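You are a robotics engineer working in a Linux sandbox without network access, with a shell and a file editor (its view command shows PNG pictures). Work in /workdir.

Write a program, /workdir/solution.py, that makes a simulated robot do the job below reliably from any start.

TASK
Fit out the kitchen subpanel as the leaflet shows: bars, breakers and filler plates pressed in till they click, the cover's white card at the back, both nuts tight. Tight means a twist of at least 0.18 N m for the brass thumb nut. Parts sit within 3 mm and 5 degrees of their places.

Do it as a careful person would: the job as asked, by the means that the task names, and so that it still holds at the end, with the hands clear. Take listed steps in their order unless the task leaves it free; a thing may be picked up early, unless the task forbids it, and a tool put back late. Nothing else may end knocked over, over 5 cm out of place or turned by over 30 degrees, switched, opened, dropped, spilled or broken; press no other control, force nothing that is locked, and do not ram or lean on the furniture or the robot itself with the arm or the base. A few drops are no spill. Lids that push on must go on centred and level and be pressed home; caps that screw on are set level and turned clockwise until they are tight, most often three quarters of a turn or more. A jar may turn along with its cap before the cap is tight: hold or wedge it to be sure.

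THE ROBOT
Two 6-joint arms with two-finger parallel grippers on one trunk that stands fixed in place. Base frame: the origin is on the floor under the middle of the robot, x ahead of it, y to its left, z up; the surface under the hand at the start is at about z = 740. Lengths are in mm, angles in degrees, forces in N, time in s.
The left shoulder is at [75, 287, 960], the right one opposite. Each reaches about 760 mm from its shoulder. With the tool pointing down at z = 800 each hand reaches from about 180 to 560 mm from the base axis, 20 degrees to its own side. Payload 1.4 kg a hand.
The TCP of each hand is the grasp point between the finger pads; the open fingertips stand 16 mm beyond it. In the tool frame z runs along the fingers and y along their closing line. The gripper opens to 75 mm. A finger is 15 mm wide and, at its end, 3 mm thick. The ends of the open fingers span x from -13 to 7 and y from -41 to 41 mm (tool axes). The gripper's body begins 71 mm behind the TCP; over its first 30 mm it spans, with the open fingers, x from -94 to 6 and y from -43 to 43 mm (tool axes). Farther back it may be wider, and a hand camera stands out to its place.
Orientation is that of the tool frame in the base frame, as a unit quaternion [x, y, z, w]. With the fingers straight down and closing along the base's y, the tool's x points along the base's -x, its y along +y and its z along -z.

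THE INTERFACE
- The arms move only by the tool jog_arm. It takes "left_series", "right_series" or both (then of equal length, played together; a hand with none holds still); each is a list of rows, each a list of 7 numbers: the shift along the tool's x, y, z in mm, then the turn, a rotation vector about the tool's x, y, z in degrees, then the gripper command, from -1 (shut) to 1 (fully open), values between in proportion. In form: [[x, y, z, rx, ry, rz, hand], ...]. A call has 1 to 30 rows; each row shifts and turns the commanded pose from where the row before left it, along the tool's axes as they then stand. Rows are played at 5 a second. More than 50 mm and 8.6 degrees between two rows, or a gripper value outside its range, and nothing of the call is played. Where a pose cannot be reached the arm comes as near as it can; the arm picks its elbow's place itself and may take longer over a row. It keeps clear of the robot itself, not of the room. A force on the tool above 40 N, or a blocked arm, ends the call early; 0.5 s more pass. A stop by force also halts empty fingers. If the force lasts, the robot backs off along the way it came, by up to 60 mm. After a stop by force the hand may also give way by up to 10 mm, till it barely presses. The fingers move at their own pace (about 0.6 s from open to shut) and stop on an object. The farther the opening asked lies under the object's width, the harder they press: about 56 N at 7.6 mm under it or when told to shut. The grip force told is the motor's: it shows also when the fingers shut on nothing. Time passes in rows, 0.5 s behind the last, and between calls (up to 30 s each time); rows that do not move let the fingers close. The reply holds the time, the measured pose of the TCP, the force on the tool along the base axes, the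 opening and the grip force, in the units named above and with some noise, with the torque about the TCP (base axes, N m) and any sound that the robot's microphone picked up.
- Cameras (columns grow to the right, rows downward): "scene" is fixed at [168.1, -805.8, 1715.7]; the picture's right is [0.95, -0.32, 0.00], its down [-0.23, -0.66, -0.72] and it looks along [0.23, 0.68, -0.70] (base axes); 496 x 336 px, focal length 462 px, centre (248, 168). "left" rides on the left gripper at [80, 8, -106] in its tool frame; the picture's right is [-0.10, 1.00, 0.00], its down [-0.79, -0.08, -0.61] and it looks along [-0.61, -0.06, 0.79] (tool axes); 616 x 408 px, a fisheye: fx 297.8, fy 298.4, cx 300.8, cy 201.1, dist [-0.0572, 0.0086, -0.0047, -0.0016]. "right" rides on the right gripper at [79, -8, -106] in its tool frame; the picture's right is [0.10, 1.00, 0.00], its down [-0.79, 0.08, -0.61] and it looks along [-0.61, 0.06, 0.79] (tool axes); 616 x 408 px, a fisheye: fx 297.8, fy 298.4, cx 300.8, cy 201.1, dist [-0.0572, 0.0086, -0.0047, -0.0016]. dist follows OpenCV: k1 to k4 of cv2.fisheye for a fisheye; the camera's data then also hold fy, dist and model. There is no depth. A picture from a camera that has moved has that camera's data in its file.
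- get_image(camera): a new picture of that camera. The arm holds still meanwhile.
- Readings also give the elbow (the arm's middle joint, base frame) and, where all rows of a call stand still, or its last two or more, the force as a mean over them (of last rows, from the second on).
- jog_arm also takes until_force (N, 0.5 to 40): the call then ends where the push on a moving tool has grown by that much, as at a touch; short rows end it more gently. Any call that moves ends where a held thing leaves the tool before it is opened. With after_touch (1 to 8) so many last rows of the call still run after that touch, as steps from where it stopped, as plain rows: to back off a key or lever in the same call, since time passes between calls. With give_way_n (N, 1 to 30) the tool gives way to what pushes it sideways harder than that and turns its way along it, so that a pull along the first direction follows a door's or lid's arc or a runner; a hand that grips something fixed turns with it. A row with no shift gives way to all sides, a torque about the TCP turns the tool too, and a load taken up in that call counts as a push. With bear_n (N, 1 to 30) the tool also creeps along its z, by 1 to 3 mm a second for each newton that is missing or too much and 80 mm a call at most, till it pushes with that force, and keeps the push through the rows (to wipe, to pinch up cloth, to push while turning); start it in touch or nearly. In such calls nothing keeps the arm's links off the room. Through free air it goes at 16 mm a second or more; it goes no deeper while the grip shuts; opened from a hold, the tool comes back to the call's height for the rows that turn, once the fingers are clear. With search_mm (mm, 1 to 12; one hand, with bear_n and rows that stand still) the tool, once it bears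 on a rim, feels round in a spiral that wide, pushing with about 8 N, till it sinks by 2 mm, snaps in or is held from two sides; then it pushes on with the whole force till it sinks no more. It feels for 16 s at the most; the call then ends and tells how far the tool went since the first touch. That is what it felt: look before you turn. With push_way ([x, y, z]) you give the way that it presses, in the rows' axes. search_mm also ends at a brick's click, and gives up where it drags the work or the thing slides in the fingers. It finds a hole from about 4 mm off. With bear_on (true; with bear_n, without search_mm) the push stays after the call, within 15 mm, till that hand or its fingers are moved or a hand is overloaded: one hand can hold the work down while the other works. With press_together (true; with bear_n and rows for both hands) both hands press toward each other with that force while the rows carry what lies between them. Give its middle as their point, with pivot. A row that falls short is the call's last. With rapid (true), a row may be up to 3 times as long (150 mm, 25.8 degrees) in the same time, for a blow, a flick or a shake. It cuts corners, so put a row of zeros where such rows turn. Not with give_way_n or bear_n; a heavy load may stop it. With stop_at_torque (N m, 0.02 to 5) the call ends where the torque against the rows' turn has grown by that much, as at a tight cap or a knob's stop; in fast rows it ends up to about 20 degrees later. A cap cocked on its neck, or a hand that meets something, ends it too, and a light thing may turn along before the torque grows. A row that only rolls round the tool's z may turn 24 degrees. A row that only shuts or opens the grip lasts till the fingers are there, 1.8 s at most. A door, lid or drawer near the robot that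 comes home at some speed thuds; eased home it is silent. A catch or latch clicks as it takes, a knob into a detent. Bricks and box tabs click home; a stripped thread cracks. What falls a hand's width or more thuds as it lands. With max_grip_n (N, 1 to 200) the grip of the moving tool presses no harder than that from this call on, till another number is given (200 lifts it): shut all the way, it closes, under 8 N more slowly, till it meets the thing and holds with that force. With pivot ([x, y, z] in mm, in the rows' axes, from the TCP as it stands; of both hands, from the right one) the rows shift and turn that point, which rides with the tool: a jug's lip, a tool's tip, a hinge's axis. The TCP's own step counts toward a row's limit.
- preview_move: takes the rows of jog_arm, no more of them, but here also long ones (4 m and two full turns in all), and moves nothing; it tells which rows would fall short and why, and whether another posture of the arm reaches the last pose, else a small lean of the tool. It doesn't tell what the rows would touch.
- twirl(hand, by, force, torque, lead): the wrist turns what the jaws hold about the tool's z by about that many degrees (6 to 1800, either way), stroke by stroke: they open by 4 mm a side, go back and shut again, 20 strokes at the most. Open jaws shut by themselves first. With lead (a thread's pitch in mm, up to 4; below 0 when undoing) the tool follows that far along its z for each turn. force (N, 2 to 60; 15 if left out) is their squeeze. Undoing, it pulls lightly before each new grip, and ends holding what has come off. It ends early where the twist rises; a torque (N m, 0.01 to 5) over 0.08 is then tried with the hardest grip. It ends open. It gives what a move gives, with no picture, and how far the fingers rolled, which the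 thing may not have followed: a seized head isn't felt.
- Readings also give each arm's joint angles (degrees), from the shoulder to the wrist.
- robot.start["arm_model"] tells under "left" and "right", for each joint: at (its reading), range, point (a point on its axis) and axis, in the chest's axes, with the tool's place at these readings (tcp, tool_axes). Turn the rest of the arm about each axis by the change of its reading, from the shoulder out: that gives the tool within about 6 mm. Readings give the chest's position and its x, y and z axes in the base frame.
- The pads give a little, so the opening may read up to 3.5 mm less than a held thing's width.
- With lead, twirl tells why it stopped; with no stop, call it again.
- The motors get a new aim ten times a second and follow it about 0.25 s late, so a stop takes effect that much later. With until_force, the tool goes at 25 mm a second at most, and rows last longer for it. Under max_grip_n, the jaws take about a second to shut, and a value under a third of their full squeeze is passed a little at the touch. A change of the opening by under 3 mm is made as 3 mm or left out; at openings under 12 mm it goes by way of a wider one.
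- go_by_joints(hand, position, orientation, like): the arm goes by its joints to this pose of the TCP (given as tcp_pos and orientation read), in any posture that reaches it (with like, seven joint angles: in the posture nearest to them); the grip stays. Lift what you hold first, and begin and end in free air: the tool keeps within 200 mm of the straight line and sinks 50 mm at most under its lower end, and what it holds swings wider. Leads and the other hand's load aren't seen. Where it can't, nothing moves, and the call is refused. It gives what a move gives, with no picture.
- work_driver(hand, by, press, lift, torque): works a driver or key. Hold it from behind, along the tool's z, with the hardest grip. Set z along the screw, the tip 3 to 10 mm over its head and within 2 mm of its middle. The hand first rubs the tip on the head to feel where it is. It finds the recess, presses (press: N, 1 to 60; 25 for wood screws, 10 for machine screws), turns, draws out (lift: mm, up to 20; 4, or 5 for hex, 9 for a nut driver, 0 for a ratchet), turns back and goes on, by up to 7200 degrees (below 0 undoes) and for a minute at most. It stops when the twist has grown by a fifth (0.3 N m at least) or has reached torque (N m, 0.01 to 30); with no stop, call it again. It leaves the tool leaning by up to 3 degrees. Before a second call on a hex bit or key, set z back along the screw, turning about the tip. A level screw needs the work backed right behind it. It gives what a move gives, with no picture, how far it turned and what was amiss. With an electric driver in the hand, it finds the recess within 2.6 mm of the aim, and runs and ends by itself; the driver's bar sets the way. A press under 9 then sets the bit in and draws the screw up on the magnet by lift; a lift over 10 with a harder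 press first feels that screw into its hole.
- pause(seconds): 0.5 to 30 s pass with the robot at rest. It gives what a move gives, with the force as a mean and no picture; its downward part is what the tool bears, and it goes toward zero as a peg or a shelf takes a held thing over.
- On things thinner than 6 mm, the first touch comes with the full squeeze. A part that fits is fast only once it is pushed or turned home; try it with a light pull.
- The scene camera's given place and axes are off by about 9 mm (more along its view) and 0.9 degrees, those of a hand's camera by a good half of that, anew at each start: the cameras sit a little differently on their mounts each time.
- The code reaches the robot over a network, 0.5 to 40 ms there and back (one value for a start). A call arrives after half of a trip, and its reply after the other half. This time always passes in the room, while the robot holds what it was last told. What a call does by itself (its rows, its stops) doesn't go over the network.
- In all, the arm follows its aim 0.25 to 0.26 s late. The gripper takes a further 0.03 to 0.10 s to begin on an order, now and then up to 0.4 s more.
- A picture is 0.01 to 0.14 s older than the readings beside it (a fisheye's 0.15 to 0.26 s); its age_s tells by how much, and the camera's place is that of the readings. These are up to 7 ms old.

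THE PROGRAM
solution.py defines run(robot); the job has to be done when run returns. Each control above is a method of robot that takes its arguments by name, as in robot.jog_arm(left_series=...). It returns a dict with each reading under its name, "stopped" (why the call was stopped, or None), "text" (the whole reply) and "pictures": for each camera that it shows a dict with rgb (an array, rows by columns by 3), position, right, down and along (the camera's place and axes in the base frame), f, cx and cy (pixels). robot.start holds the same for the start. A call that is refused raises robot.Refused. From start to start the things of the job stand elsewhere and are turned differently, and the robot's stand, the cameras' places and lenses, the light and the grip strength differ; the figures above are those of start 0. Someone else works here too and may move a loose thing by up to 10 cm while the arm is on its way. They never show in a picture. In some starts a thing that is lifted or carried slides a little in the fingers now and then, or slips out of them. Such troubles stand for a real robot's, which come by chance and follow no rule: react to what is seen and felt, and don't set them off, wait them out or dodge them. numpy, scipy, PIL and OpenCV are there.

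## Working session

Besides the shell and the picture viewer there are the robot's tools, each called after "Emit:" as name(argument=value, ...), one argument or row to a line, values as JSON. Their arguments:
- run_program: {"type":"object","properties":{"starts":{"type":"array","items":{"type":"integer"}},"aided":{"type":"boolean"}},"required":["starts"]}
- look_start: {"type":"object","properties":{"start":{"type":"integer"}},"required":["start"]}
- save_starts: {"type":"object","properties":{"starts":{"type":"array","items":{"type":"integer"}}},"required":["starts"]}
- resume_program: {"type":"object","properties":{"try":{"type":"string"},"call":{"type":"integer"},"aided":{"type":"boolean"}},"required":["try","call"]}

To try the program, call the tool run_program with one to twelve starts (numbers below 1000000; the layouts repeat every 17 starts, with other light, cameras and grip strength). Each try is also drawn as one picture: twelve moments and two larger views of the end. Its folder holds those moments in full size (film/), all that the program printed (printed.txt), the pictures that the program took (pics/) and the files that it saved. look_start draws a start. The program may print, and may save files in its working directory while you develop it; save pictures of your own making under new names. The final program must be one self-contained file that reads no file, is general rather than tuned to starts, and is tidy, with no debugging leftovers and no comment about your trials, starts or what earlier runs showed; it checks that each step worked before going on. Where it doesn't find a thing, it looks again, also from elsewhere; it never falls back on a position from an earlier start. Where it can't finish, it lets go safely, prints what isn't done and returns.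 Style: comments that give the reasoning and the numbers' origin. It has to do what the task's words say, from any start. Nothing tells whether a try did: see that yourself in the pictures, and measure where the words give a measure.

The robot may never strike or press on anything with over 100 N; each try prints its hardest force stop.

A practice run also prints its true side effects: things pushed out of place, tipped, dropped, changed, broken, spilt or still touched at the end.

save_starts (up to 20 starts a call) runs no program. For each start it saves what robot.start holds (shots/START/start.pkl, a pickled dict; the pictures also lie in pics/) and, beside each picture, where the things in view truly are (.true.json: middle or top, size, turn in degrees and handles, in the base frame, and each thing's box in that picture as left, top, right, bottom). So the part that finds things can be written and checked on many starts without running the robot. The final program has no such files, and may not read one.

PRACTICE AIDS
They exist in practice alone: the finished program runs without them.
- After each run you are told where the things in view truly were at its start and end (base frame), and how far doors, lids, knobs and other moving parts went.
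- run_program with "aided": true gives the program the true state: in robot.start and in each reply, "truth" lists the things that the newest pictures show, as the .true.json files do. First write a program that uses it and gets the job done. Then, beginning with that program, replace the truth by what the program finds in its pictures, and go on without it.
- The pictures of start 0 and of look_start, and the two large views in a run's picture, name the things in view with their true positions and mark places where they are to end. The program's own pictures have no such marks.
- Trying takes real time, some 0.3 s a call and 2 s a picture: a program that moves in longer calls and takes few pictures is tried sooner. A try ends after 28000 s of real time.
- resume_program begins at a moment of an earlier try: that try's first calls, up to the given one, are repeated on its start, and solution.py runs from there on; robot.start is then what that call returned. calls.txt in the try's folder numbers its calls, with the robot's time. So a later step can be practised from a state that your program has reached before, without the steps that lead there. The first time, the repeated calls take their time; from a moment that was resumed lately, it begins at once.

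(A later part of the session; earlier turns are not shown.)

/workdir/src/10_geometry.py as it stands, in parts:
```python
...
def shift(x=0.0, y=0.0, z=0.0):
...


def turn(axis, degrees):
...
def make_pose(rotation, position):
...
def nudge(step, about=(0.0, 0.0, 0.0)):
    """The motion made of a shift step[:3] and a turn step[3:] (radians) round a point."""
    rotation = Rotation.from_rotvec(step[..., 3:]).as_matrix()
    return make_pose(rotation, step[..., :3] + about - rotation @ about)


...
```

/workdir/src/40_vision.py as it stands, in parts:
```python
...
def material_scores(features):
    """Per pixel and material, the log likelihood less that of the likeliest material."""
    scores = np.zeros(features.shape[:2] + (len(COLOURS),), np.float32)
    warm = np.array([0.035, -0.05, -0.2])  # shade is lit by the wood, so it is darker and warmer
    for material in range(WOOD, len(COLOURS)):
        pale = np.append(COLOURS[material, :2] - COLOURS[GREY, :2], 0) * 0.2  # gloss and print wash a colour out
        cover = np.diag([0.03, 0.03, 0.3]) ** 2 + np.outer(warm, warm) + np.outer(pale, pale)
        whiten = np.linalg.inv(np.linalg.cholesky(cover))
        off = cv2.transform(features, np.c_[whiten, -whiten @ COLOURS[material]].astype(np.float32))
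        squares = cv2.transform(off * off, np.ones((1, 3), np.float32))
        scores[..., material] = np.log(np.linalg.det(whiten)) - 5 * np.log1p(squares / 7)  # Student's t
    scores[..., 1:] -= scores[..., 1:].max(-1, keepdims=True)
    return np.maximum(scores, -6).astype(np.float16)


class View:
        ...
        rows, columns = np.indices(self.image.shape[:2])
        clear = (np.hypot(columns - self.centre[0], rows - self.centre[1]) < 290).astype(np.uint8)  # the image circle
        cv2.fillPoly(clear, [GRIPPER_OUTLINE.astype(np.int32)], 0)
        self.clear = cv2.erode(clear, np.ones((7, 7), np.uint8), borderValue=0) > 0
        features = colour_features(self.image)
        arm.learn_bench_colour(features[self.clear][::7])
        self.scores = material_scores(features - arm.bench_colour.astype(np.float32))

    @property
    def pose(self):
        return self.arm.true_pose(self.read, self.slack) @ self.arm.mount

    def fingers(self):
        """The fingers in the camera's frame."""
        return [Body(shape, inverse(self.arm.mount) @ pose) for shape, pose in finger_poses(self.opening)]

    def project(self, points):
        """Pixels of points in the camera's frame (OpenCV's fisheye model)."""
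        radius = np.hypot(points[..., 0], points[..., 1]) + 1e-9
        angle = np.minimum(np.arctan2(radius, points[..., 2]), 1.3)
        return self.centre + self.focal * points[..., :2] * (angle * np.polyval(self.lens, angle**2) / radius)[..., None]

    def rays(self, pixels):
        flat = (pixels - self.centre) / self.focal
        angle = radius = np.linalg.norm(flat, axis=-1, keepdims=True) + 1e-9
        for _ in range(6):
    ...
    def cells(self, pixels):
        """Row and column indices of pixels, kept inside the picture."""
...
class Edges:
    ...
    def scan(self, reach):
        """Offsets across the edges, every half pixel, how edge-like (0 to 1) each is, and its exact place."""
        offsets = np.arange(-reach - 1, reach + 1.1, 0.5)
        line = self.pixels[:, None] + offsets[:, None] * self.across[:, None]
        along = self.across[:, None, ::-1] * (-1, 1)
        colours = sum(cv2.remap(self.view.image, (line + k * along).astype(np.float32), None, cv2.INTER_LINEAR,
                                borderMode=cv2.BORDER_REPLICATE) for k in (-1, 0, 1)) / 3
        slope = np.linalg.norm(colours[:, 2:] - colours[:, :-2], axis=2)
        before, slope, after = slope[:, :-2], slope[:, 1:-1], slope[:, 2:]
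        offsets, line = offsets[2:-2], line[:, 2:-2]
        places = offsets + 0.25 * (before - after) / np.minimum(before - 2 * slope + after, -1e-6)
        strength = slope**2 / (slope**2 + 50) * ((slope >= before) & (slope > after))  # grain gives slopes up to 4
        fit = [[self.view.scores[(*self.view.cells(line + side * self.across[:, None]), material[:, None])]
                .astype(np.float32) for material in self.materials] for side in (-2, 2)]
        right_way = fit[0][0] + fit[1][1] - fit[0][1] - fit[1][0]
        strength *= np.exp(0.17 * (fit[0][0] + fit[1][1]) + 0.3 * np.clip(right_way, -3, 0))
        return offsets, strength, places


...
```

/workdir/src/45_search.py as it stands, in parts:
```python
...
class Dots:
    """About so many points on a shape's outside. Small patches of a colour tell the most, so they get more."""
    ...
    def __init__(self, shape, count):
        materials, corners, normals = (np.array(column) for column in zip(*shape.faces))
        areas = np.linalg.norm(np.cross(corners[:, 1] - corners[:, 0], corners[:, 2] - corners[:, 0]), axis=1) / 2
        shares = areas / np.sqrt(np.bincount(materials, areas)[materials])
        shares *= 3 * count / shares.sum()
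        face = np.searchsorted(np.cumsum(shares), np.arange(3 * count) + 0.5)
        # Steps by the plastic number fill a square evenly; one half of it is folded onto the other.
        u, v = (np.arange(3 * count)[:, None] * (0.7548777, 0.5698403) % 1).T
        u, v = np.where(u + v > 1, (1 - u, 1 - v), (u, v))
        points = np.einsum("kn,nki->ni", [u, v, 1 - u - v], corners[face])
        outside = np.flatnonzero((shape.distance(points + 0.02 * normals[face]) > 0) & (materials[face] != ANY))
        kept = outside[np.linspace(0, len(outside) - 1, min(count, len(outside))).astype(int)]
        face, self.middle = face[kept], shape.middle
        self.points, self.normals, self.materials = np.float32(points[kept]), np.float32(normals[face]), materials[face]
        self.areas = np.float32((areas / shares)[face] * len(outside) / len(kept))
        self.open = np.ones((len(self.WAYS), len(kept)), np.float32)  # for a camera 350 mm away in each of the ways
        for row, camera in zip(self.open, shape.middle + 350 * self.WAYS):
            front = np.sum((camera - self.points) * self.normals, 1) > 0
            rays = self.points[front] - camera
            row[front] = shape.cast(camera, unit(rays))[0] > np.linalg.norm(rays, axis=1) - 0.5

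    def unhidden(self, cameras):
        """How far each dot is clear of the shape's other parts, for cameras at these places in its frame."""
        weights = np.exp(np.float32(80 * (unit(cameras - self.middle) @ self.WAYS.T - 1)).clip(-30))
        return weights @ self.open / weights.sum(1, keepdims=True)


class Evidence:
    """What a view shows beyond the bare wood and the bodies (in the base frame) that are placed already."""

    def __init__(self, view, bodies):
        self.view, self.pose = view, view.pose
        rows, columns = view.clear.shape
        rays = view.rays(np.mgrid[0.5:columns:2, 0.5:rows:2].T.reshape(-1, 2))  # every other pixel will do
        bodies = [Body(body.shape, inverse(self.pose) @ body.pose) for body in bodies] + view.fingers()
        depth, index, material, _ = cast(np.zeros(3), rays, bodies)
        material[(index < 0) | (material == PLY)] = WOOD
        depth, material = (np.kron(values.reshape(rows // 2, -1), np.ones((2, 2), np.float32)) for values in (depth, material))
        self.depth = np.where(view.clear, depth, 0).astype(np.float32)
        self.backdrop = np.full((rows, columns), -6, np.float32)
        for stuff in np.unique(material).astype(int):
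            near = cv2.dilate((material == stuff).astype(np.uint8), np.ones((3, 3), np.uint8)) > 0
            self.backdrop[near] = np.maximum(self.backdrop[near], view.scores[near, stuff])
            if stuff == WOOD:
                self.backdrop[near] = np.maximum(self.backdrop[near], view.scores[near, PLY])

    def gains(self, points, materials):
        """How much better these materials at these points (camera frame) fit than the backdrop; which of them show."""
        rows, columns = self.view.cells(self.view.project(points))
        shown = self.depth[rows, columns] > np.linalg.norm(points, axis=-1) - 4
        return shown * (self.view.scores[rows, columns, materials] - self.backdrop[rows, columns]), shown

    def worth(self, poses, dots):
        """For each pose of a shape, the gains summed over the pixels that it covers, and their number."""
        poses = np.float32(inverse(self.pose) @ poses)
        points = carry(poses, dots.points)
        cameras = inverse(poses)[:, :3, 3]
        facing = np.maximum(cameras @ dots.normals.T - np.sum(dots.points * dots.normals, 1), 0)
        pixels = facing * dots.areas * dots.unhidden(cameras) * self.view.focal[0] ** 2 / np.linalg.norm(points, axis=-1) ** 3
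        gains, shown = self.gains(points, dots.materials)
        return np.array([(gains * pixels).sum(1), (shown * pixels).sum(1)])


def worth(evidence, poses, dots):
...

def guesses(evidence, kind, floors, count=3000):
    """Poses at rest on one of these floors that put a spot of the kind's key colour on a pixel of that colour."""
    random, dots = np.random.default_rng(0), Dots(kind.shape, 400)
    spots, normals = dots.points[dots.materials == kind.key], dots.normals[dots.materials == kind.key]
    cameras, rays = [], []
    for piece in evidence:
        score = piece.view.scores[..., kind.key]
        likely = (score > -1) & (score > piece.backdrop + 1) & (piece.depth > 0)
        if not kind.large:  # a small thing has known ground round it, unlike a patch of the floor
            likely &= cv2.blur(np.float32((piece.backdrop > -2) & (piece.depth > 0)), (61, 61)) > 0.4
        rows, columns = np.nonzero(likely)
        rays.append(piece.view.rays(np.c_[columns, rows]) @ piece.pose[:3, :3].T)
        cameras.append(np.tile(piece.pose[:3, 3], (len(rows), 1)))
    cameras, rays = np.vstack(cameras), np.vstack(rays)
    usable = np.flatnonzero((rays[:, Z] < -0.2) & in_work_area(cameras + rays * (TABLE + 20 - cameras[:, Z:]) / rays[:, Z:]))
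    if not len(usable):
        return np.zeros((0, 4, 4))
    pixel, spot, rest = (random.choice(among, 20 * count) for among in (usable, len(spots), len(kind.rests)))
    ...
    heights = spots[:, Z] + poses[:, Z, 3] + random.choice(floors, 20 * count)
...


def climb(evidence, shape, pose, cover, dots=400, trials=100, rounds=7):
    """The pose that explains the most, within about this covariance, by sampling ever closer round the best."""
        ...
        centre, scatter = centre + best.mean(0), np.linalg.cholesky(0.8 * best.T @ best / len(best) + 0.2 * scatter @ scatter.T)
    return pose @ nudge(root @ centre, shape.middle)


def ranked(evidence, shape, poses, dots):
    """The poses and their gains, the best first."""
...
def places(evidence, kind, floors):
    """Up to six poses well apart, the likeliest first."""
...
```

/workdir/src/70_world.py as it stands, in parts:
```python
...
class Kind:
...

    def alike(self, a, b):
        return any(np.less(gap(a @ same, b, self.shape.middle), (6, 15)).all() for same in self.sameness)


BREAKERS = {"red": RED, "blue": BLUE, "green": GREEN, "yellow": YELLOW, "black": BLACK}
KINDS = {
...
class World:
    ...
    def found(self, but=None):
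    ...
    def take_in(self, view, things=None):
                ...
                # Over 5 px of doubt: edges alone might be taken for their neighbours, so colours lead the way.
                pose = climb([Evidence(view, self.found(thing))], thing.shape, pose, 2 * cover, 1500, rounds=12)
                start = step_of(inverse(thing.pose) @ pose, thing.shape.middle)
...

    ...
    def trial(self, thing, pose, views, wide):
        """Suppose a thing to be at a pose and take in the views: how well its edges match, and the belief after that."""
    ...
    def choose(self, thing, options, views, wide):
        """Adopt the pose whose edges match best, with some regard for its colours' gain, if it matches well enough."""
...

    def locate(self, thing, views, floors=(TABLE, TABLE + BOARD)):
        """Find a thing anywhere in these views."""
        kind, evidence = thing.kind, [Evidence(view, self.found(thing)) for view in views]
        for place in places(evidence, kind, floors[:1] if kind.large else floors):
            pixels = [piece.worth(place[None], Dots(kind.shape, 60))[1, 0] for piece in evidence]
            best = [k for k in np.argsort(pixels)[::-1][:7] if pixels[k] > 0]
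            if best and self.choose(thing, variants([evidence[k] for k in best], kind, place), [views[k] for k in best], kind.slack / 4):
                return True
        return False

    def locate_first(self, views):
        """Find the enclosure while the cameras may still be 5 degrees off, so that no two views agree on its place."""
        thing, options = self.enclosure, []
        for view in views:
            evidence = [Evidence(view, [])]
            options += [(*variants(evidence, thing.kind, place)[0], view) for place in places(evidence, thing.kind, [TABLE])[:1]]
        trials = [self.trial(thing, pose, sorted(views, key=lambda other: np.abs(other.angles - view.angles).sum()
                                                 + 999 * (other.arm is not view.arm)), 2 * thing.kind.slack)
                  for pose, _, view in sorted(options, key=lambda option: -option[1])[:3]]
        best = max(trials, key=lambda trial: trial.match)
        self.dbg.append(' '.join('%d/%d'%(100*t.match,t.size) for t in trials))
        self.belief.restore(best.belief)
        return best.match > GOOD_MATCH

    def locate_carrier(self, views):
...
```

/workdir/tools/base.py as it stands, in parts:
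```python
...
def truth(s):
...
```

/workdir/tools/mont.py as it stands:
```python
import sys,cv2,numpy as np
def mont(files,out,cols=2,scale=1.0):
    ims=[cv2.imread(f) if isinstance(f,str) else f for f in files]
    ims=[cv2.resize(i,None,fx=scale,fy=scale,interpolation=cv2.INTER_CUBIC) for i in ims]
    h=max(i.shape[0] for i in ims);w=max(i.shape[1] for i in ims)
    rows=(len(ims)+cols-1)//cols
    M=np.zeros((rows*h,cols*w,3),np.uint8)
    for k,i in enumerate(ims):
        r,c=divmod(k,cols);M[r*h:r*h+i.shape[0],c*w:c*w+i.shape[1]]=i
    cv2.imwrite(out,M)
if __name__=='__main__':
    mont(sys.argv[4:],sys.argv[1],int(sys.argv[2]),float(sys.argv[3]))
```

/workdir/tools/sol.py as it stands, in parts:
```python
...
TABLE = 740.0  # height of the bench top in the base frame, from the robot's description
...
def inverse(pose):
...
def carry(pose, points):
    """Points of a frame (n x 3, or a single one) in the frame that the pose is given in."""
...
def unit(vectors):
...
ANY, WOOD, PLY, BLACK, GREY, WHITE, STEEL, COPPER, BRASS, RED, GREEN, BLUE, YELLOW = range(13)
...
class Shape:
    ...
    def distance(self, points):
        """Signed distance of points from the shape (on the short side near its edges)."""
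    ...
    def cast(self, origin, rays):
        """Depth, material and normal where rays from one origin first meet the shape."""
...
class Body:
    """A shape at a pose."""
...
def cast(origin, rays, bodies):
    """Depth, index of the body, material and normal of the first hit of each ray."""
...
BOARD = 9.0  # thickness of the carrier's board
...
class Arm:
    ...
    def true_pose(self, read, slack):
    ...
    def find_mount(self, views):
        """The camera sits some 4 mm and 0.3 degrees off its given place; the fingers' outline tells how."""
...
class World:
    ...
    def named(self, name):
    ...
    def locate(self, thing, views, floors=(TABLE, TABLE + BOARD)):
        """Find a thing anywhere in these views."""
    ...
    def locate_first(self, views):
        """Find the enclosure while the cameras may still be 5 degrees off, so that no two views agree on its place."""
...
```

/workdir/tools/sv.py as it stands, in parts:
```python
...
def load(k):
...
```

View /workdir/v/a.png

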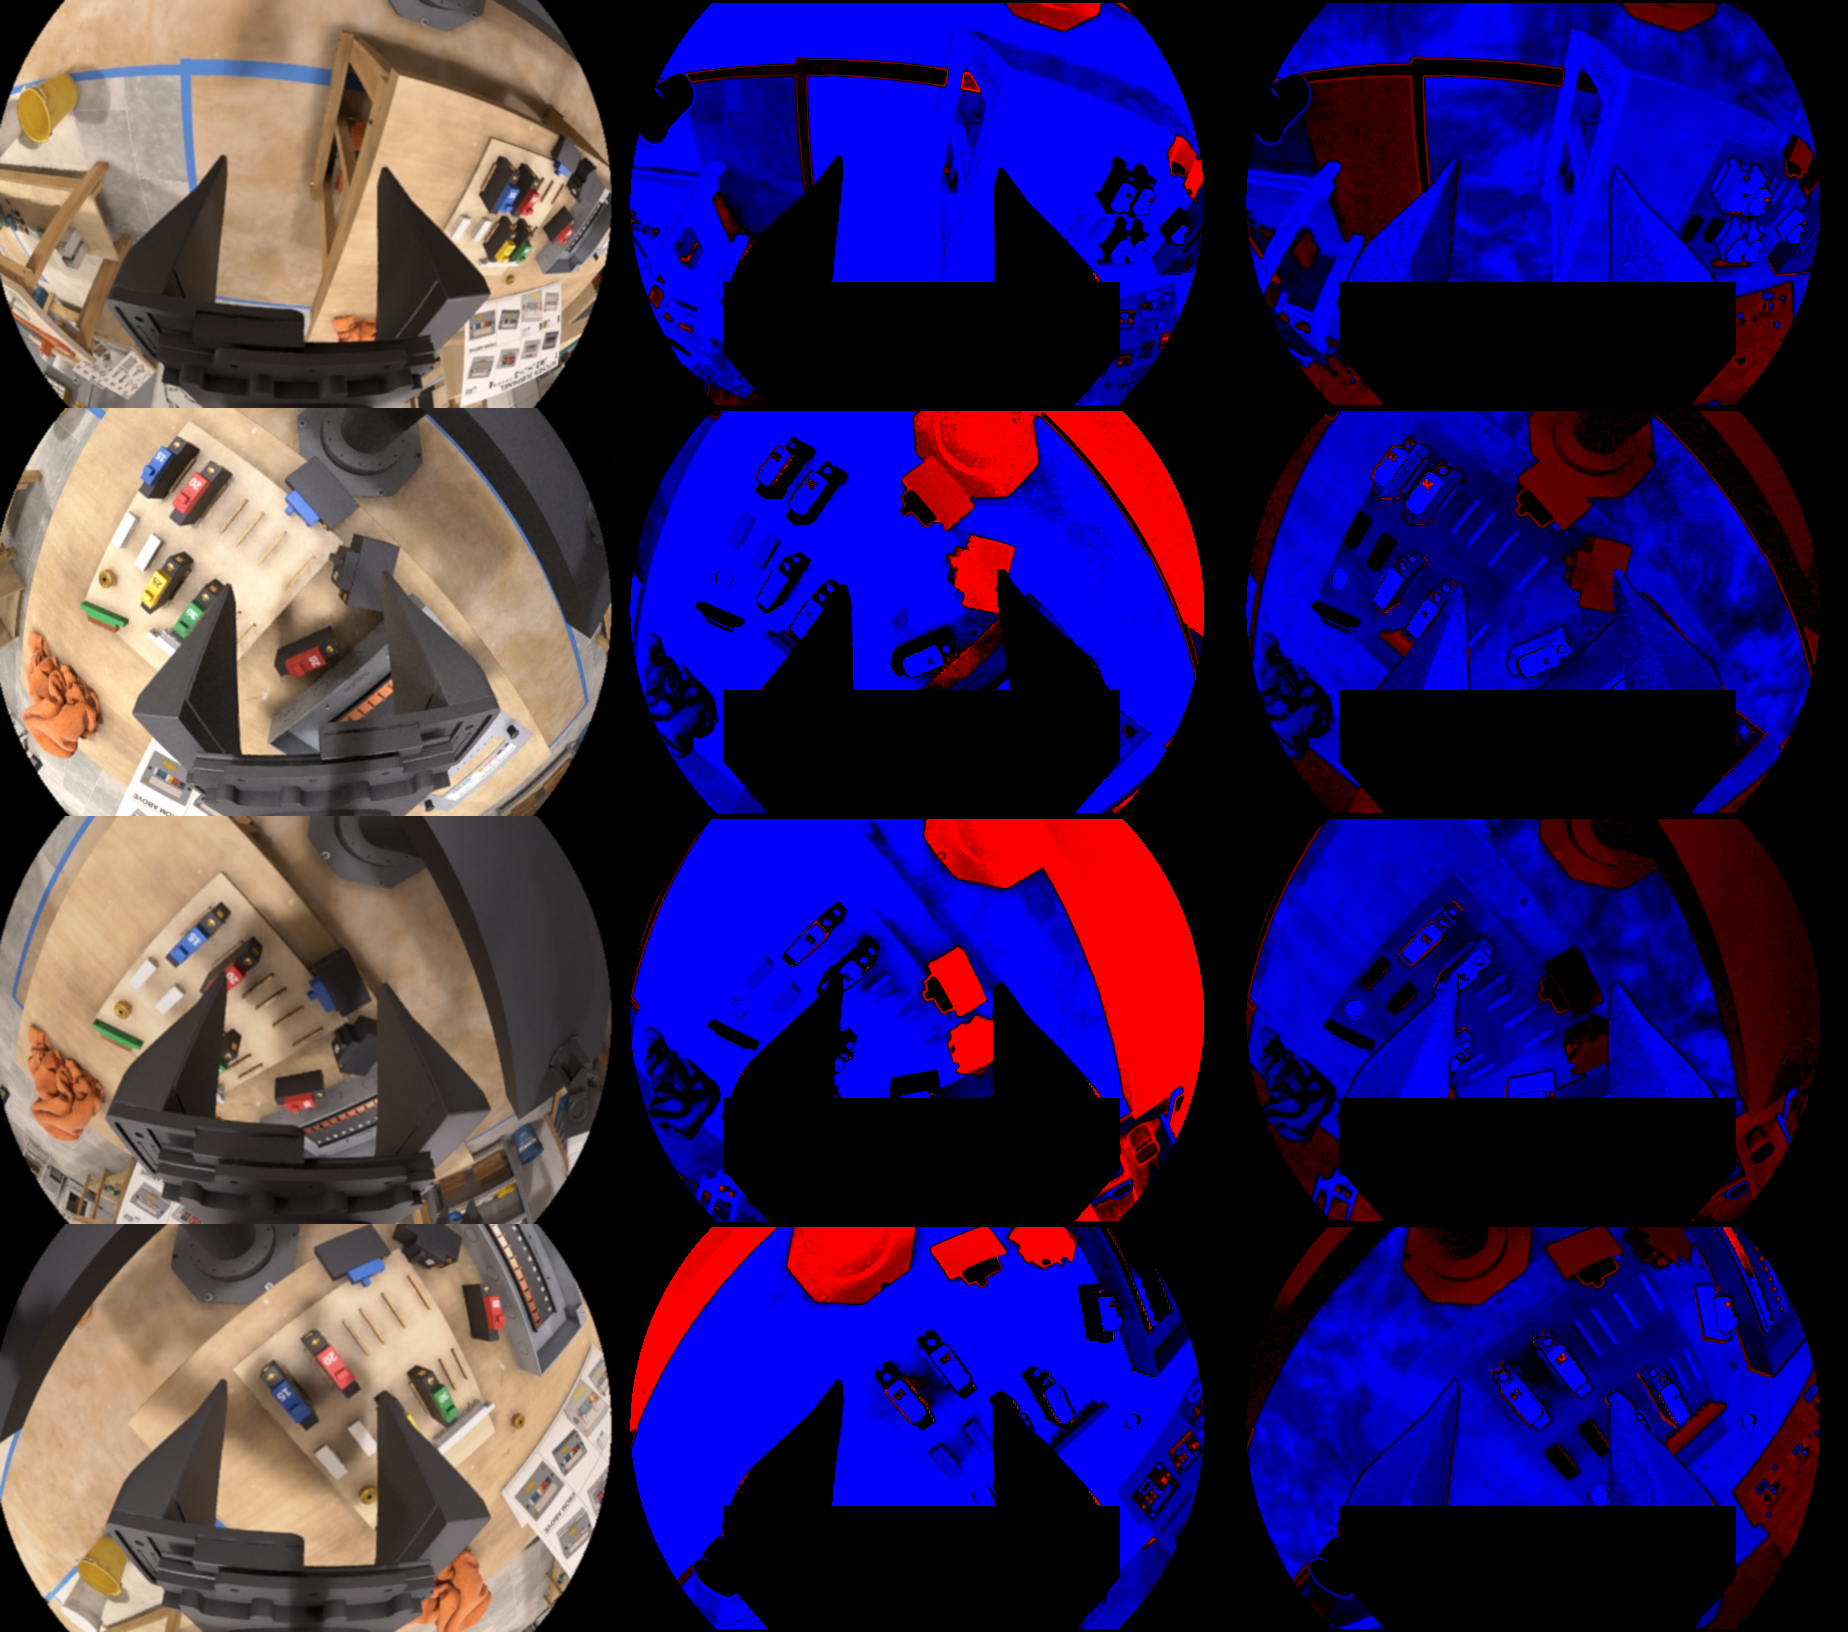

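```bash
cd /workdir; python - <<'E'
p='/workdir/src/45_search.py';s=open(p).read()
a=s.index('class Evidence');b=s.index('    def worth(self')
s=s[:a]+'''class Evidence:
    """What a view shows of a kind of thing, beyond the bare wood and the bodies that are placed already."""

    POOR = -3.5  # all scores below this count alike: the pixel shows something else

    def __init__(self, view, bodies, kind):
        self.view, self.pose = view, view.pose
        rows, columns = view.clear.shape
        bodies = [Body(body.shape, inverse(self.pose) @ body.pose) for body in bodies] + view.fingers()
        depth, index, material, _ = cast(np.zeros(3), view.grid, bodies)
        material[(index < 0) | (material == PLY)] = WOOD
        depth, material = (cv2.resize(np.float32(values).reshape(rows // 2, -1), (columns, rows), interpolation=cv2.INTER_NEAREST)
                           for values in (depth, material))
        self.depth, self.backdrop = view.clear * depth, np.full((rows, columns), self.POOR, np.float32)
        for stuff in (WOOD, PLY, *np.unique(material[::2, ::2]).astype(int)):
            near = cv2.dilate(np.uint8(material == (WOOD if stuff == PLY else stuff)), np.ones((3, 3), np.uint8)) > 0
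            self.backdrop[near] = np.maximum(self.backdrop[near], view.scores[near, stuff])
        if not kind.large:  # patches of its colour that are far larger than the thing are floor or furniture
            window, open_ = [int(4 * kind.shape.radius * view.focal[0] / max(self.pose[Z, 3] - TABLE, 100))] * 2, self.depth > 150
            excess = np.maximum(view.scores[..., kind.key] - self.backdrop, 0) * open_
            self.backdrop += np.minimum(excess, 1.5 * cv2.blur(excess, window) / (cv2.blur(np.float32(open_), window) + 0.05))

    def gains(self, points, materials):
        """How much better these materials at these points (camera frame) fit than the backdrop; which of them show."""
        rows, columns = self.view.cells(self.view.project(points))
        shown = self.depth[rows, columns] > np.sqrt(np.einsum("...i,...i", points, points)) - 4
        scores = np.maximum(self.view.scores[rows, columns, materials], np.float32(self.POOR))
        return shown * (scores - self.backdrop[rows, columns]), shown

'''+s[b:]
s=s.replace('''        likely = (score > -1) & (score > piece.backdrop + 1) & (piece.depth > 0)
        if not kind.large:  # a small thing has known ground round it, unlike a patch of the floor
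            likely &= cv2.blur(np.float32((piece.backdrop > -2) & (piece.depth > 0)), (61, 61)) > 0.4
        rows, columns = np.nonzero(likely)
''','''        rows, columns = np.nonzero((score > -1) & (score > piece.backdrop + 1) & (piece.depth > 0))
''')
s=s.replace("/ np.linalg.norm(points, axis=-1) ** 3","\n        pixels /= np.einsum(\"kni,kni->kn\", points, points) ** 1.5").replace("** 2 \n","** 2\n")
open(p,'w').write(s)
p='/workdir/src/40_vision.py';s=open(p).read()
s=s.replace('''    @property
    def pose(self):
        return self.arm.true_pose(self.read, self.slack) @ self.arm.mount
''','''    @property
    def pose(self):
        return self.arm.true_pose(self.read, self.slack) @ self.arm.mount

    @functools.cached_property
    def grid(self):
        """Rays through every other pixel."""
        rows, columns = self.clear.shape
        return np.float32(self.rays(np.mgrid[0.5:columns:2, 0.5:rows:2].T.reshape(-1, 2)))
''')
s=s.replace("    return np.maximum(scores, -6).astype(np.float16)","    return np.maximum(scores, -6)")
s=s.replace('''material[:, None])]
                .astype(np.float32) for material''','''material[:, None])]
                for material''')
open(p,'w').write(s)
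p='/workdir/src/70_world.py';s=open(p).read()
s=s.replace("Evidence(view, self.found(thing))","Evidence(view, self.found(thing), thing.kind)").replace("Evidence(view, [])","Evidence(view, [], thing.kind)")
open(p,'w').write(s)
E
cd tools;  (python t12.py 4 > ../v/d1.txt 2>&1 &  python -m cProfile -o ../v/prof t12.py 14 > ../v/d2.txt 2>&1; wait); cat ../v/d1.txt ../v/d2.txt | grep -E "layout|black|neutral|encl|nut|Error"; python -c "
import pstats;p=pstats.Stats('../v/prof');p.sort_stats('cumtime').print_stats(32)" | cut -c1-120 | tail -34
```

```text
== layout 4
enclosure      42/2732 63/2639 44/2640 # [-16.8   6.2   0.4] yaw 8/8 tilt 0/0 t19
black breaker  30/1382/100/8 22/1101/98/84 27/1222/96/86 22/1156/96/84 25/1188/95/90|30/970/100/88 27/1360/98/84 21/1183/93/7 27/1303/93/95 24/1168/91/91|23/1164/100/95 22/1453/90/103 27/1236/89/87 26/1146/87/92|29/1209/100/90 36/1218/99/105 31/978/93/89 22/1350/93/2 24/1317/90/96|63/1210/100/97 70/1267/99/100 # [-17.    3.   -0.5] yaw -180/179 tilt 104/104 t109
neutral bar    74/748/100/4 56/639/96/84 # [-15.7   6.6   0.4] yaw -90/-91 tilt 1/0 t121
nut            69/243/100/18 69/239/96/0 60/223/96/90 60/226/96/58 61/246/96/54 # [-13.1   4.2  -1.4] yaw 135/-91 tilt 2/0 t147
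nut            68/185/100/3 60/198/97/92 55/145/96/49 63/191/96/176 57/184/94/89 # [-17.    6.1  -0.5] yaw 71/71 tilt 2/0 t150
== layout 14
enclosure      67/2531 61/2562 47/2459 # [ 4.6 -1.5  0.4] yaw 178/178 tilt 0/0 t20
black breaker  48/890/100/102 38/967/99/85 34/1058/98/92 36/1123/89/5 31/921/89/98 # [-4.4 18.  -5.4] yaw 120/119 tilt 103/80 t89
neutral bar    68/337/100/91 # [ 8.7 -2.7 -1.5] yaw -89/-89 tilt 98/90 t107
nut            72/272/100/9 64/237/98/53 67/274/97/93 63/284/96/86 67/291/94/42 # [ 4.2 -2.8  1.3] yaw -9/-90 tilt 1/0 t134
nut            75/250/99/4 65/227/97/52 68/220/96/178 62/219/94/91 57/195/92/94 # [ 6.5 -1.6 -0.9] yaw 42/40 tilt 3/0 t141
    382/1    0.041    0.000  144.811  144.811 {built-in method builtins.exec}
        1    0.012    0.012  144.811  144.811 t12.py:1(<module>)
       15    0.007    0.000  110.922    7.395 <string>:1118(locate)
    15419    0.139    0.000   71.913    0.005 {built-in method builtins.sum}
    12041    2.282    0.000   65.185    0.005 <string>:633(worth)
     2148    0.007    0.000   64.827    0.030 <string>:645(worth)
    12126    0.036    0.000   64.790    0.005 <string>:646(<genexpr>)
      296    0.375    0.001   55.351    0.187 <string>:680(climb)
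       29    0.025    0.001   45.867    1.582 <string>:700(places)
       47    0.007    0.000   36.617    0.779 <string>:1094(trial)
    12819   18.272    0.001   36.600    0.003 <string>:196(cast)
      245    5.486    0.022   36.231    0.148 <string>:609(__init__)
      376    0.042    0.000   36.181    0.096 <string>:1072(take_in)
     1063    1.880    0.002   35.959    0.034 <string>:217(cast)
    12041   34.805    0.003   35.554    0.003 <string>:598(unhidden)
       16    0.007    0.000   28.688    1.793 <string>:1106(choose)
    12265    8.170    0.001   23.428    0.002 <string>:626(gains)
       29    0.009    0.000   23.234    0.801 <string>:712(variants)
      392    0.104    0.000   21.351    0.054 <string>:523(__init__)
      376    0.016    0.000   20.898    0.056 <string>:1067(fit)
        1    0.001    0.001   19.085   19.085 <string>:1128(locate_first)
    25694   15.246    0.001   15.246    0.001 {method 'reduceat' of 'numpy.ufunc' objects}
      185    0.005    0.000   14.169    0.077 <string>:694(ranked)
      390    9.083    0.023   11.126    0.029 <string>:489(search_step)
    16355    9.194    0.001   10.308    0.001 <string>:413(project)
        1    0.008    0.008    9.896    9.896 <string>:1142(locate_carrier)
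      818    0.526    0.001    8.593    0.011 <string>:438(__init__)
       29    0.678    0.023    6.428    0.222 <string>:654(guesses)
    47678    5.214    0.000    5.256    0.000 <string>:48(carry)
    26696    4.144    0.000    4.144    0.000 {built-in method numpy._core._multiarray_umath.c_einsum}
      253    0.002    0.000    3.992    0.016 <string>:675(<genexpr>)
```

```bash
cd /workdir; python - <<'E'
p='/workdir/src/45_search.py';s=open(p).read()
s=s.replace('''        weights = np.exp(np.float32(80 * (unit(cameras - self.middle) @ self.WAYS.T - 1)).clip(-30))
        return weights @ self.open / weights.sum(1, keepdims=True)''','''        weights = np.maximum(np.float32(unit(cameras - self.middle) @ self.WAYS.T) - 0.965, 0)  # ways within 15 degrees
        used = weights.any(0)
        return cv2.gemm(weights[:, used] / weights.sum(1, keepdims=True), self.open[used], 1, None, 0)''')
open(p,'w').write(s)
E
cat > tools/t15.py <<'E'
exec(open('t9.py').read().split("if __name__")[0])
from mont import mont
ims=[]
for k in (4,14):
    w,V=load(k)
    for a in w.arms.values(): a.find_mount([v for v in V if v.arm is a][:4])
    w.dbg=[];w.locate_first(V)
    for t in w.things[1:9]: w.locate(t,V)
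    th=w.named('black breaker')[0];E=[Evidence(v,w.found(th),th.kind) for v in V]
    for P in places(E,th.kind,(740,749)): print(carry(P,th.shape.middle),P[:3,2],worth(E,P[None],Dots(th.shape,1500)).T,[int(e.worth(P[None],Dots(th.shape,1500))[0,0]/100) for e in E])
    print([t for t in truth(k) if 'black' in t['name']])
    for i in (2,3,8):
        e=E[i];ims.append(V[i].image[...,::-1].clip(0,255).astype(np.uint8));g=(np.maximum(V[i].scores[...,BLACK],-3.5)-e.backdrop)*(e.depth>0);ims.append(np.dstack([(-g*72).clip(0,255),g*0,(g*72).clip(0,255)]).astype(np.uint8))
mont(ims,'../v/a.png',4,.75)
E
cd tools; python t15.py
```

```text
[ 313.2 -102.   770.2] [0.8 0.6 0. ] [[39821.4 28405.6]] [35, 50, 5, 46, 34, 0, 0, 0, 17, 59, 45, 59, 0, 44]
[303.  -97.9 770.1] [-0.8  0.5 -0.4] [[36285.4 22701.5]] [39, 47, 6, 37, 34, 0, 0, 0, 18, 42, 37, 53, 0, 43]
[ 317.9 -118.9  760.4] [-0.6 -0.8  0. ] [[30774.1 27916.3]] [31, 46, 0, 35, 32, 0, 0, 0, -2, 46, 32, 53, 0, 31]
[ 295.4 -114.   761. ] [-0.7 -0.5 -0.5] [[26643.8 26976.7]] [31, 24, 5, 43, 30, 0, 0, 0, -4, 39, 35, 38, 0, 24]
[ 313.  -117.4  780.7] [-0.9 -0.5  0.2] [[24064.6 24052.2]] [14, 23, -1, 36, 28, 0, 0, 0, -17, 36, 51, 31, 0, 35]
[325.3 -82.5 758.4] [ 1.   0.1 -0.2] [[ 8763.1 28463.9]] [-3, 27, -13, 7, 17, 0, 0, 0, -21, -6, 19, 27, 0, 32]
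[{'name': 'black double breaker', 'centre': [324.0, -109.0, 765.0], 'size': [37.0, 76.0, 67.0], 'yaw': 179.0, 'tilt': 104, 'foot_top_z': [736.0, 795.0], 'box': [402, 52, 482, 132]}]
[349.5 154.6 758.7] [ 0.5  0.9 -0. ] [[37350.8 22501.2]] [28, 11, 83, 55, 25, 31, 0, 2, 52, 46, 0, 36, 0, 0]
[354.9 140.7 763. ] [ 0.4 -0.9  0.1] [[36947.  23662.6]] [25, 9, 83, 70, 23, 27, 0, 1, 48, 45, 0, 33, 0, 0]
[343.  134.8 759.5] [-1.   0.2  0.1] [[31469.6 24192.1]] [17, 10, 80, 44, 16, 23, 0, 2, 45, 40, 0, 33, 0, 0]
[365.2 158.6 752.6] [ 0.8 -0.7  0. ] [[29380.5 22912.6]] [17, 9, 62, 55, 10, 30, 0, -2, 45, 35, 0, 29, 0, 0]
[347.1 132.4 781.8] [-0.6 -0.8  0.1] [[28006.8 19671.8]] [0, 7, 70, 66, -1, 19, 0, 0, 42, 49, 0, 26, 0, 0]
[353.2 150.5 778.5] [-0.1 -0.9  0.4] [[23516.3 21444.5]] [13, 4, 48, 54, 11, 36, 0, 0, 25, 25, 0, 15, 0, 0]
[{'name': 'black double breaker', 'centre': [347.0, 140.0, 764.0], 'size': [37.0, 76.0, 67.0], 'yaw': 119.0, 'tilt': 80, 'foot_top_z': [740.0, 788.0], 'box': [571, 158, 603, 211]}]
```

View /workdir/v/a.png

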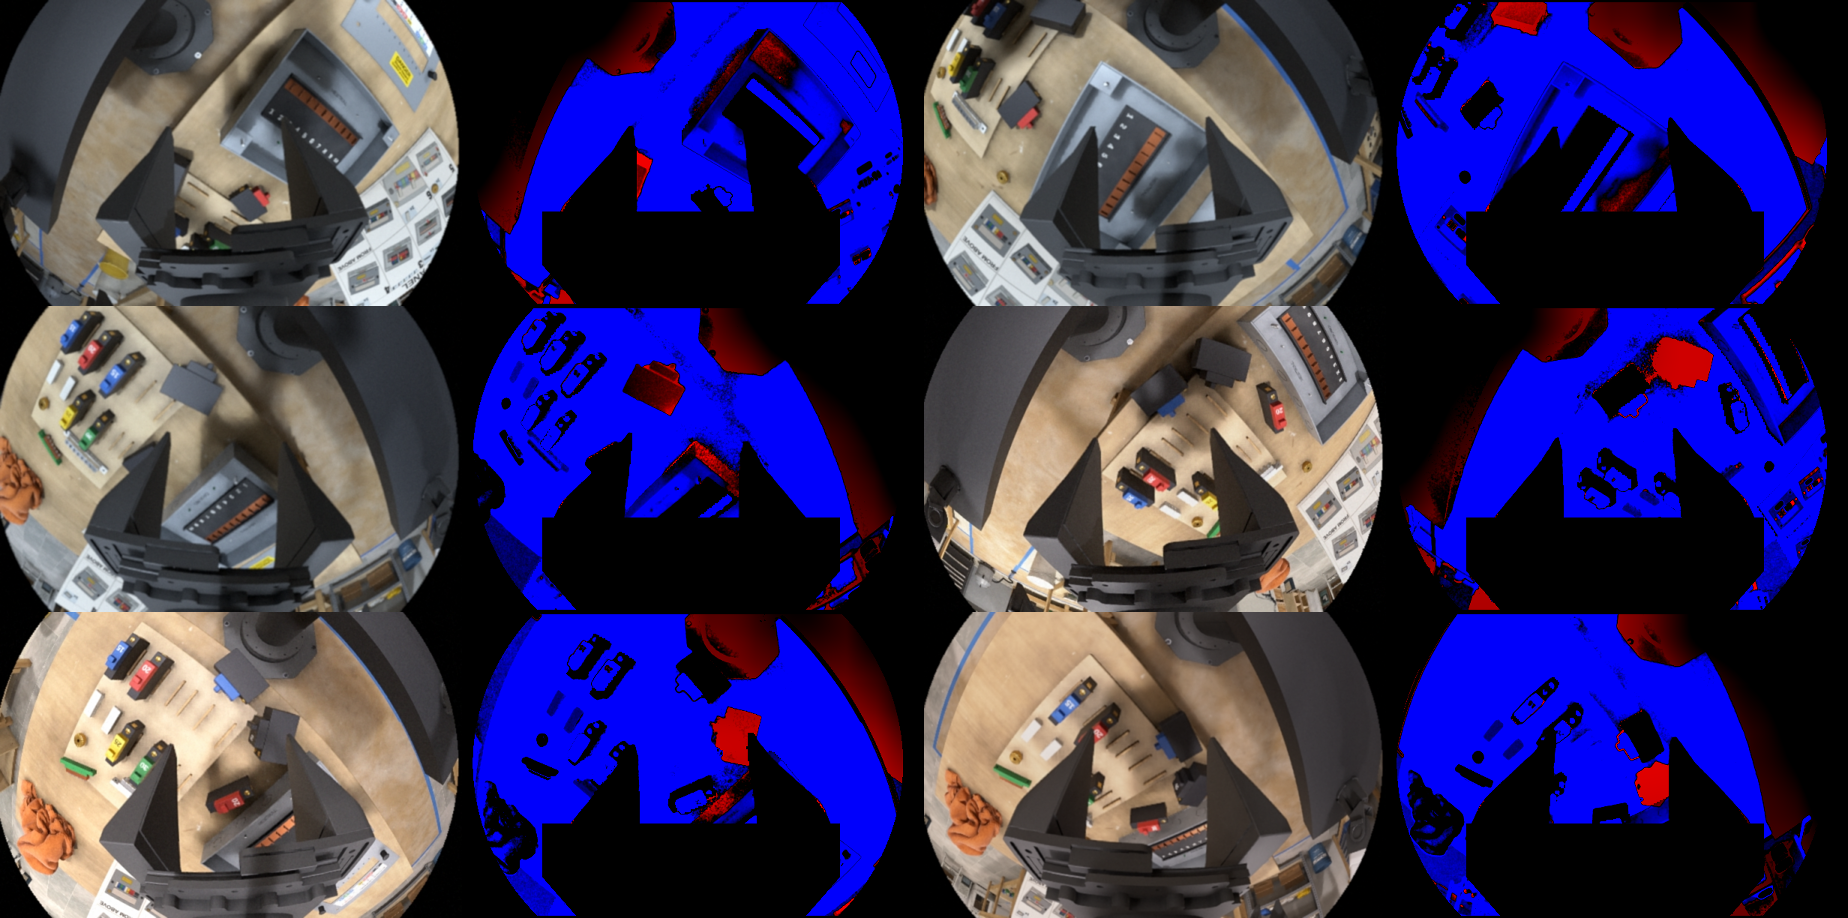

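```bash
cd /workdir; python - <<'E'
p='/workdir/src/45_search.py';s=open(p).read()
a=s.index('        materials, corners, normals = (np.array');b=s.index('        self.open = np.ones')
s=s[:a]+'''        materials, corners, normals = (np.array(column) for column in zip(*shape.faces))
        areas = np.linalg.norm(np.cross(corners[:, 1] - corners[:, 0], corners[:, 2] - corners[:, 0]), axis=1) / 2
        face = np.searchsorted(np.cumsum(areas) / areas.sum(), (np.arange(12000) + 0.5) / 12000)
        points = np.einsum("nk,nki->ni", np.random.default_rng(0).dirichlet((1, 1, 1), len(face)), corners[face])
        outside = (shape.distance(points + 0.02 * normals[face]) > 0) & (materials[face] != ANY)
        points, normals, materials = points[outside], normals[face[outside]], materials[face[outside]]
        # Of these many, take again and again the one that is farthest from all taken; it stands for those nearest to it.
        density = np.bincount(materials)[materials, None] ** -0.2
        places = np.float32(np.c_[np.c_[points, normals * shape.radius / np.sqrt(count) * 3] * density, 1000 * materials])
        kept, apart, nearest = [], np.full(len(places), np.inf), np.zeros(len(places), int)
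        for number in range(count):
            kept.append(apart.argmax())
            squares = np.einsum("ni,ni->n", *[places - places[kept[-1]]] * 2)
            nearest[squares < apart], apart = number, np.minimum(apart, squares)
        share = np.bincount(nearest)
        middles = np.transpose([np.bincount(nearest, column) / share for column in points.T])
        middles -= normals[kept] * np.sum((middles - points[kept]) * normals[kept], 1, keepdims=True)
        self.points, self.normals, self.materials = np.float32(middles), np.float32(normals[kept]), materials[kept]
        self.areas, self.middle = np.float32(share * areas.sum() / len(face)), shape.middle
'''+s[b:]
a=s.index('def climb(')
s=s[:a]+'''def climb(evidence, shape, pose, cover, dots=400, trials=80, rounds=6):
    """The pose that explains the most, within about this covariance, by sampling ever closer round the best."""
    random, root = np.random.default_rng(0), np.linalg.cholesky(cover)
    centre, scatter = np.zeros(6), np.eye(6)
    for _ in range(rounds):
        steps = centre + random.standard_normal((trials, 6)) @ scatter.T
        gain, pixels = worth(evidence, pose @ nudge(steps @ root.T, shape.middle), Dots(shape, dots))
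        best = steps[np.argsort(0.004 * pixels.mean() * np.sum(steps**2, 1) - gain)[: trials // 7]] - centre
        # Scatter is taken round the old centre, so that it stays wide along the way that it is going.
        centre, scatter = centre + best.mean(0), np.linalg.cholesky(0.8 * best.T @ best / len(best) + 0.2 * scatter @ scatter.T)
    return pose @ nudge(root @ centre, shape.middle)


def ranked(evidence, shape, poses, dots):
    """The poses and their gains, the best first."""
    gains = worth(evidence, np.array(poses), Dots(shape, dots))[0]
    return np.array(poses)[np.argsort(-gains)], -np.sort(-gains)


def unlike(kind, poses, most):
    """Indices of the first so many poses that differ clearly from all before them."""
    left, picked = np.arange(len(poses)), []
    while len(left) and len(picked) < most:
        picked.append(left[0])
        left = left[~kind.alike(poses[left], poses[left[0]])]
    return picked


def nearest_views(evidence, shape, pose, most=6):
    pixels = np.array([piece.worth(pose[None], Dots(shape, 120))[1, 0] for piece in evidence])
    return [evidence[k] for k in np.argsort(-pixels)[: np.clip(np.count_nonzero(pixels), 1, most)]]


def candidates(evidence, kind, poses):
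    """Breed from these poses; gives the few that explain nearly the most, with their gains."""
    random, shape, root = np.random.default_rng(0), kind.shape, np.linalg.cholesky(kind.slack)
    poses = ranked(evidence, shape, poses, 120)[0]
    for scale in (1.2, 1.0, 0.8, 0.6):
        parents = poses[unlike(kind, poses, 16)]
        poses = parents[:, None] @ nudge(random.standard_normal((len(parents), 24, 6)) @ root.T * scale, shape.middle)
        # A box looks much the same after a quarter or half turn, so the best is tried in all such ways.
        poses = ranked(evidence, shape, [*parents, *poses.reshape(-1, 4, 4), *parents[0] @ kind.turns], 120)[0]
    poses, gains = ranked(evidence, shape, poses[unlike(kind, poses, 8)], 400)
    poses = [climb(nearest_views(evidence, shape, pose), shape, pose, kind.slack / 2)
             for pose in poses[gains >= gains[0] - abs(gains[0]) / 3][:5]]
    best = ranked(evidence, shape, poses, 1200)[0][0]
    poses, gains = ranked(evidence, shape, [*poses, *best @ kind.turns], 1200)
    return [(poses[k], gains[k]) for k in unlike(kind, poses, 5) if gains[k] >= gains[0] - abs(gains[0]) / 7]


'''
s=s.replace("def guesses(evidence, kind, floors, count=3000):","def guesses(evidence, kind, floors, count=2000):")
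s=s.replace("    return pose @ nudge(root @ centre, shape.middle)\n\n\ndef climb","XXX")
open(p,'w').write(s)
p='/workdir/src/10_geometry.py';s=open(p).read()
s=s.replace("    rotation = Rotation.from_rotvec(step[..., 3:]).as_matrix()\n","    rotation = Rotation.from_rotvec(step[..., 3:].reshape(-1, 3)).as_matrix().reshape(*step.shape[:-1], 3, 3)\n")
open(p,'w').write(s)
p='/workdir/src/70_world.py';s=open(p).read()
a=s.index('\n    def alike');b=s.index('BREAKERS =')
s=s[:a]+'''        turns = turn(Z, [180]) if self.large else make_pose(Rotation.create_group("O").as_matrix(), np.zeros((24, 3)))
        self.turns = shift(*self.shape.middle) @ turns @ shift(*-self.shape.middle)

    def alike(self, poses, other):
        """Which of the poses are within a quarter of its size and 25 degrees of another."""
        close = np.linalg.norm(carry(poses, self.shape.middle) - carry(other, self.shape.middle), axis=-1) < self.shape.radius / 2
        traces = np.einsum("...ij,kij->...k", poses[..., :3, :3], (other @ self.sameness)[:, :3, :3])
        return close & (traces.max(-1) > 1 + 2 * np.cos(np.radians(25)))


'''+s[b:]
s=s.replace("2 * cover, 1500, rounds=12)","2 * cover, 1200, 140, 12)")
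a=s.index('    def locate(');b=s.index('        trials = [self.trial(thing, pose, sorted')
s=s[:a]+'''    def locate(self, thing, views, floors=(TABLE, TABLE + BOARD)):
        """Find a thing anywhere in these views."""
        kind, evidence = thing.kind, [Evidence(view, self.found(thing), thing.kind) for view in views]
        poses = guesses(evidence, kind, floors[:1] if kind.large else floors)
        for _ in range(3):
            if not len(poses):
                break
            options = candidates(evidence, kind, poses)
            near = [piece.view for piece in nearest_views(evidence, kind.shape, options[0][0], 7)]
            if self.choose(thing, options, near, kind.slack / 4):
                return True
            middle = carry(options[0][0], kind.shape.middle)
            poses = poses[np.linalg.norm(carry(poses, kind.shape.middle) - middle, axis=1) > kind.shape.radius]
        return False

    def locate_first(self, views):
        """Find the enclosure while the cameras may still be 5 degrees off, so that no two views agree on its place."""
        thing, options = self.enclosure, []
        for view in views:
            evidence = [Evidence(view, [], thing.kind)]
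            poses = guesses(evidence, thing.kind, [TABLE])
            if len(poses):
                options.append((*candidates(evidence, thing.kind, poses)[0], view))
'''+s[b:]
open(p,'w').write(s)
E
cd tools;  (python t12.py 4 > ../v/d1.txt 2>&1 &  python -m cProfile -o ../v/prof t12.py 14 > ../v/d2.txt 2>&1; wait); cat ../v/d1.txt ../v/d2.txt ; python -c "
import pstats;p=pstats.Stats('../v/prof');p.sort_stats('cumtime').print_stats(22)" | cut -c1-100 | tail -24
```

```text
== layout 4
enclosure      46/2754 63/2665 63/2641 # [-19.3   6.1  -0. ] yaw 8/8 tilt 0/0 t13
cover          74/2792/100/0 # [-21.4   7.8   0.3] yaw 12/11 tilt 0/0 t18
leaflet        91/791/100/0 #  t22
red breaker    72/942/100/95 67/932/98/93 # [-18.    5.2  -4.3] yaw 90/89 tilt 98/98 t26
red breaker    63/1112/100/2 60/1065/96/2 # [-18.6   1.7  -2.2] yaw -90/-91 tilt 0/0 t30
blue breaker   64/1216/100/1 60/1180/96/2 # [-20.4   2.3  -2.1] yaw -90/-91 tilt 1/0 t34
blue breaker   66/1117/100/1 63/1076/96/1 # [-19.8   0.7  -1.8] yaw -91/-91 tilt 1/0 t37
green breaker  64/1284/99/4 61/1196/92/4 # [-19.2   2.2  -2.8] yaw -90/-91 tilt 0/0 t40
yellow breaker 65/1058/100/3 62/968/89/2 # [-19.7   1.3  -2. ] yaw -91/-91 tilt 1/0 t44
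black breaker  70/1242/100/104 63/1204/96/104 35/1462/89/71 # [-21.9   3.4  -1.7] yaw -179/179 tilt 104/104 t49
carrier        63/1998/100/0 35/1736/98/0 33/1890/96/0 23/1988/95/0 # [-21.3   4.3   0.4] yaw -0/-91 tilt 0/0 t54
neutral bar    73/749/100/6 56/606/97/64 73/748/89/20 42/661/86/172 # [-21.3   5.2   0.3] yaw 90/-91 tilt 1/0 t59
ground bar     55/432/100/85 46/446/90/110 # [-15.3   4.5  -5. ] yaw 66/-115 tilt 83/78 t64
filler         72/484/99/22 71/529/99/152 59/496/98/115 55/512/95/65 # [-16.1   1.4  -2. ] yaw 90/-91 tilt 15/0 t69
filler         74/414/100/168 69/395/99/11 62/457/95/84 60/412/95/110 60/484/92/110 # [-17.    3.3   2.8] yaw 90/-91 tilt 165/0 t73
nut            68/245/100/11 67/245/97/30 58/250/97/107 58/247/94/88 57/252/91/98 # [-20.5   3.5  -1.2] yaw -168/-91 tilt 0/0 t79
nut            69/192/100/5 60/190/98/84 62/199/97/30 63/200/96/43 62/186/95/165 # [-22.6   4.9   0. ] yaw -32/71 tilt 3/0 t84
== layout 14
enclosure      68/2556 49/2450 61/2575 # [ 5.  -2.   1.2] yaw 178/178 tilt 0/0 t13
cover          80/2062/100/0 # [ 7.6 -3.  -0.3] yaw 8/8 tilt 0/0 t16
leaflet        92/994/100/0 #  t20
red breaker    74/1211/100/1 68/1186/95/0 79/1006/88/2 # [ 4.6 -3.6  1.1] yaw -90/-90 tilt 0/0 t26
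red breaker    77/1166/100/2 73/1079/94/2 # [ 4.9 -0.8  0.7] yaw -112/-112 tilt 0/0 t31
blue breaker   79/1127/100/79 69/1138/95/82 # [ 4.8 -1.8  0.7] yaw -180/180 tilt 81/79 t36
blue breaker   74/1215/100/1 69/1182/97/1 # [ 4.9 -2.6  1.1] yaw -90/-90 tilt 1/0 t41
green breaker  68/1080/100/5 64/995/89/3 # [ 6.6 -1.5  0.9] yaw -90/-90 tilt 1/0 t45
yellow breaker 69/1098/100/5 65/1039/92/1 # [ 6.8 -2.   1.1] yaw -90/-90 tilt 0/0 t48
black breaker  69/1052/100/98 55/1068/97/98 # [5.2 0.2 0.9] yaw 118/119 tilt 81/80 t52
carrier        67/2196/99/0 21/2052/99/0 32/2156/99/0 31/2009/99/0 # [ 4.6 -1.3  0.7] yaw -0/-90 tilt 0/0 t58
neutral bar    67/406/100/101 62/382/96/171 60/379/91/72 # [ 6.1 -1.   0.6] yaw 91/-89 tilt 96/90 t64
ground bar     76/829/100/97 # [ 5.6 -1.7  0.6] yaw 114/114 tilt 86/90 t69
filler         55/548/100/50 64/550/99/159 74/507/98/2 54/587/98/140 48/567/97/40 # [ 4.5 -1.8  1.5] yaw 90/-90 tilt 1/0 t74
filler         71/482/100/8 58/515/97/137 58/505/96/104 53/503/94/77 64/520/94/167 # [ 8.8 -0.9 -1.3] yaw -89/-90 tilt 8/0 t78
nut            73/283/100/10 62/293/97/94 65/250/96/49 66/278/96/162 62/235/95/61 # [ 3.7 -2.1  2. ] yaw -49/-90 tilt 0/0 t84
nut            75/245/100/1 68/222/98/168 67/254/96/84 63/233/95/91 62/219/93/113 # [ 5.8 -0.  -0.5] yaw -66/40 tilt 3/0 t88
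    382/1    0.024    0.000   90.170   90.170 {built-in method builtins.exec}
        1    0.001    0.001   90.170   90.170 t12.py:1(<module>)
       15    0.006    0.000   68.574    4.572 <string>:1128(locate)
      238    4.713    0.020   31.455    0.132 <string>:615(__init__)
     1050    1.475    0.001   30.217    0.029 <string>:217(cast)
    12538   14.303    0.001   30.074    0.002 <string>:196(cast)
    14692    0.074    0.000   27.028    0.002 {built-in method builtins.sum}
       48    0.002    0.000   26.490    0.552 <string>:1104(trial)
      385    0.016    0.000   26.176    0.068 <string>:1082(take_in)
       29    0.034    0.001   25.883    0.893 <string>:719(candidates)
     5934    2.027    0.000   23.630    0.004 <string>:639(worth)
     1120    0.002    0.000   23.448    0.021 <string>:651(worth)
     5840    0.014    0.000   23.437    0.004 <string>:652(<genexpr>)
       16    0.002    0.000   18.558    1.160 <string>:1116(choose)
      232    0.010    0.000   17.813    0.077 <string>:699(ranked)
      401    0.062    0.000   17.360    0.043 <string>:523(__init__)
      385    0.019    0.000   17.245    0.045 <string>:1077(fit)
     6158    4.812    0.001   15.871    0.003 <string>:632(gains)
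    25131   13.205    0.001   13.205    0.001 {method 'reduceat' of 'numpy.ufunc' objects}
        1    0.001    0.001   12.398   12.398 <string>:1143(locate_first)
      134    0.089    0.001   10.357    0.077 <string>:686(climb)
      402    7.711    0.019    9.322    0.023 <string>:489(search_step)
```

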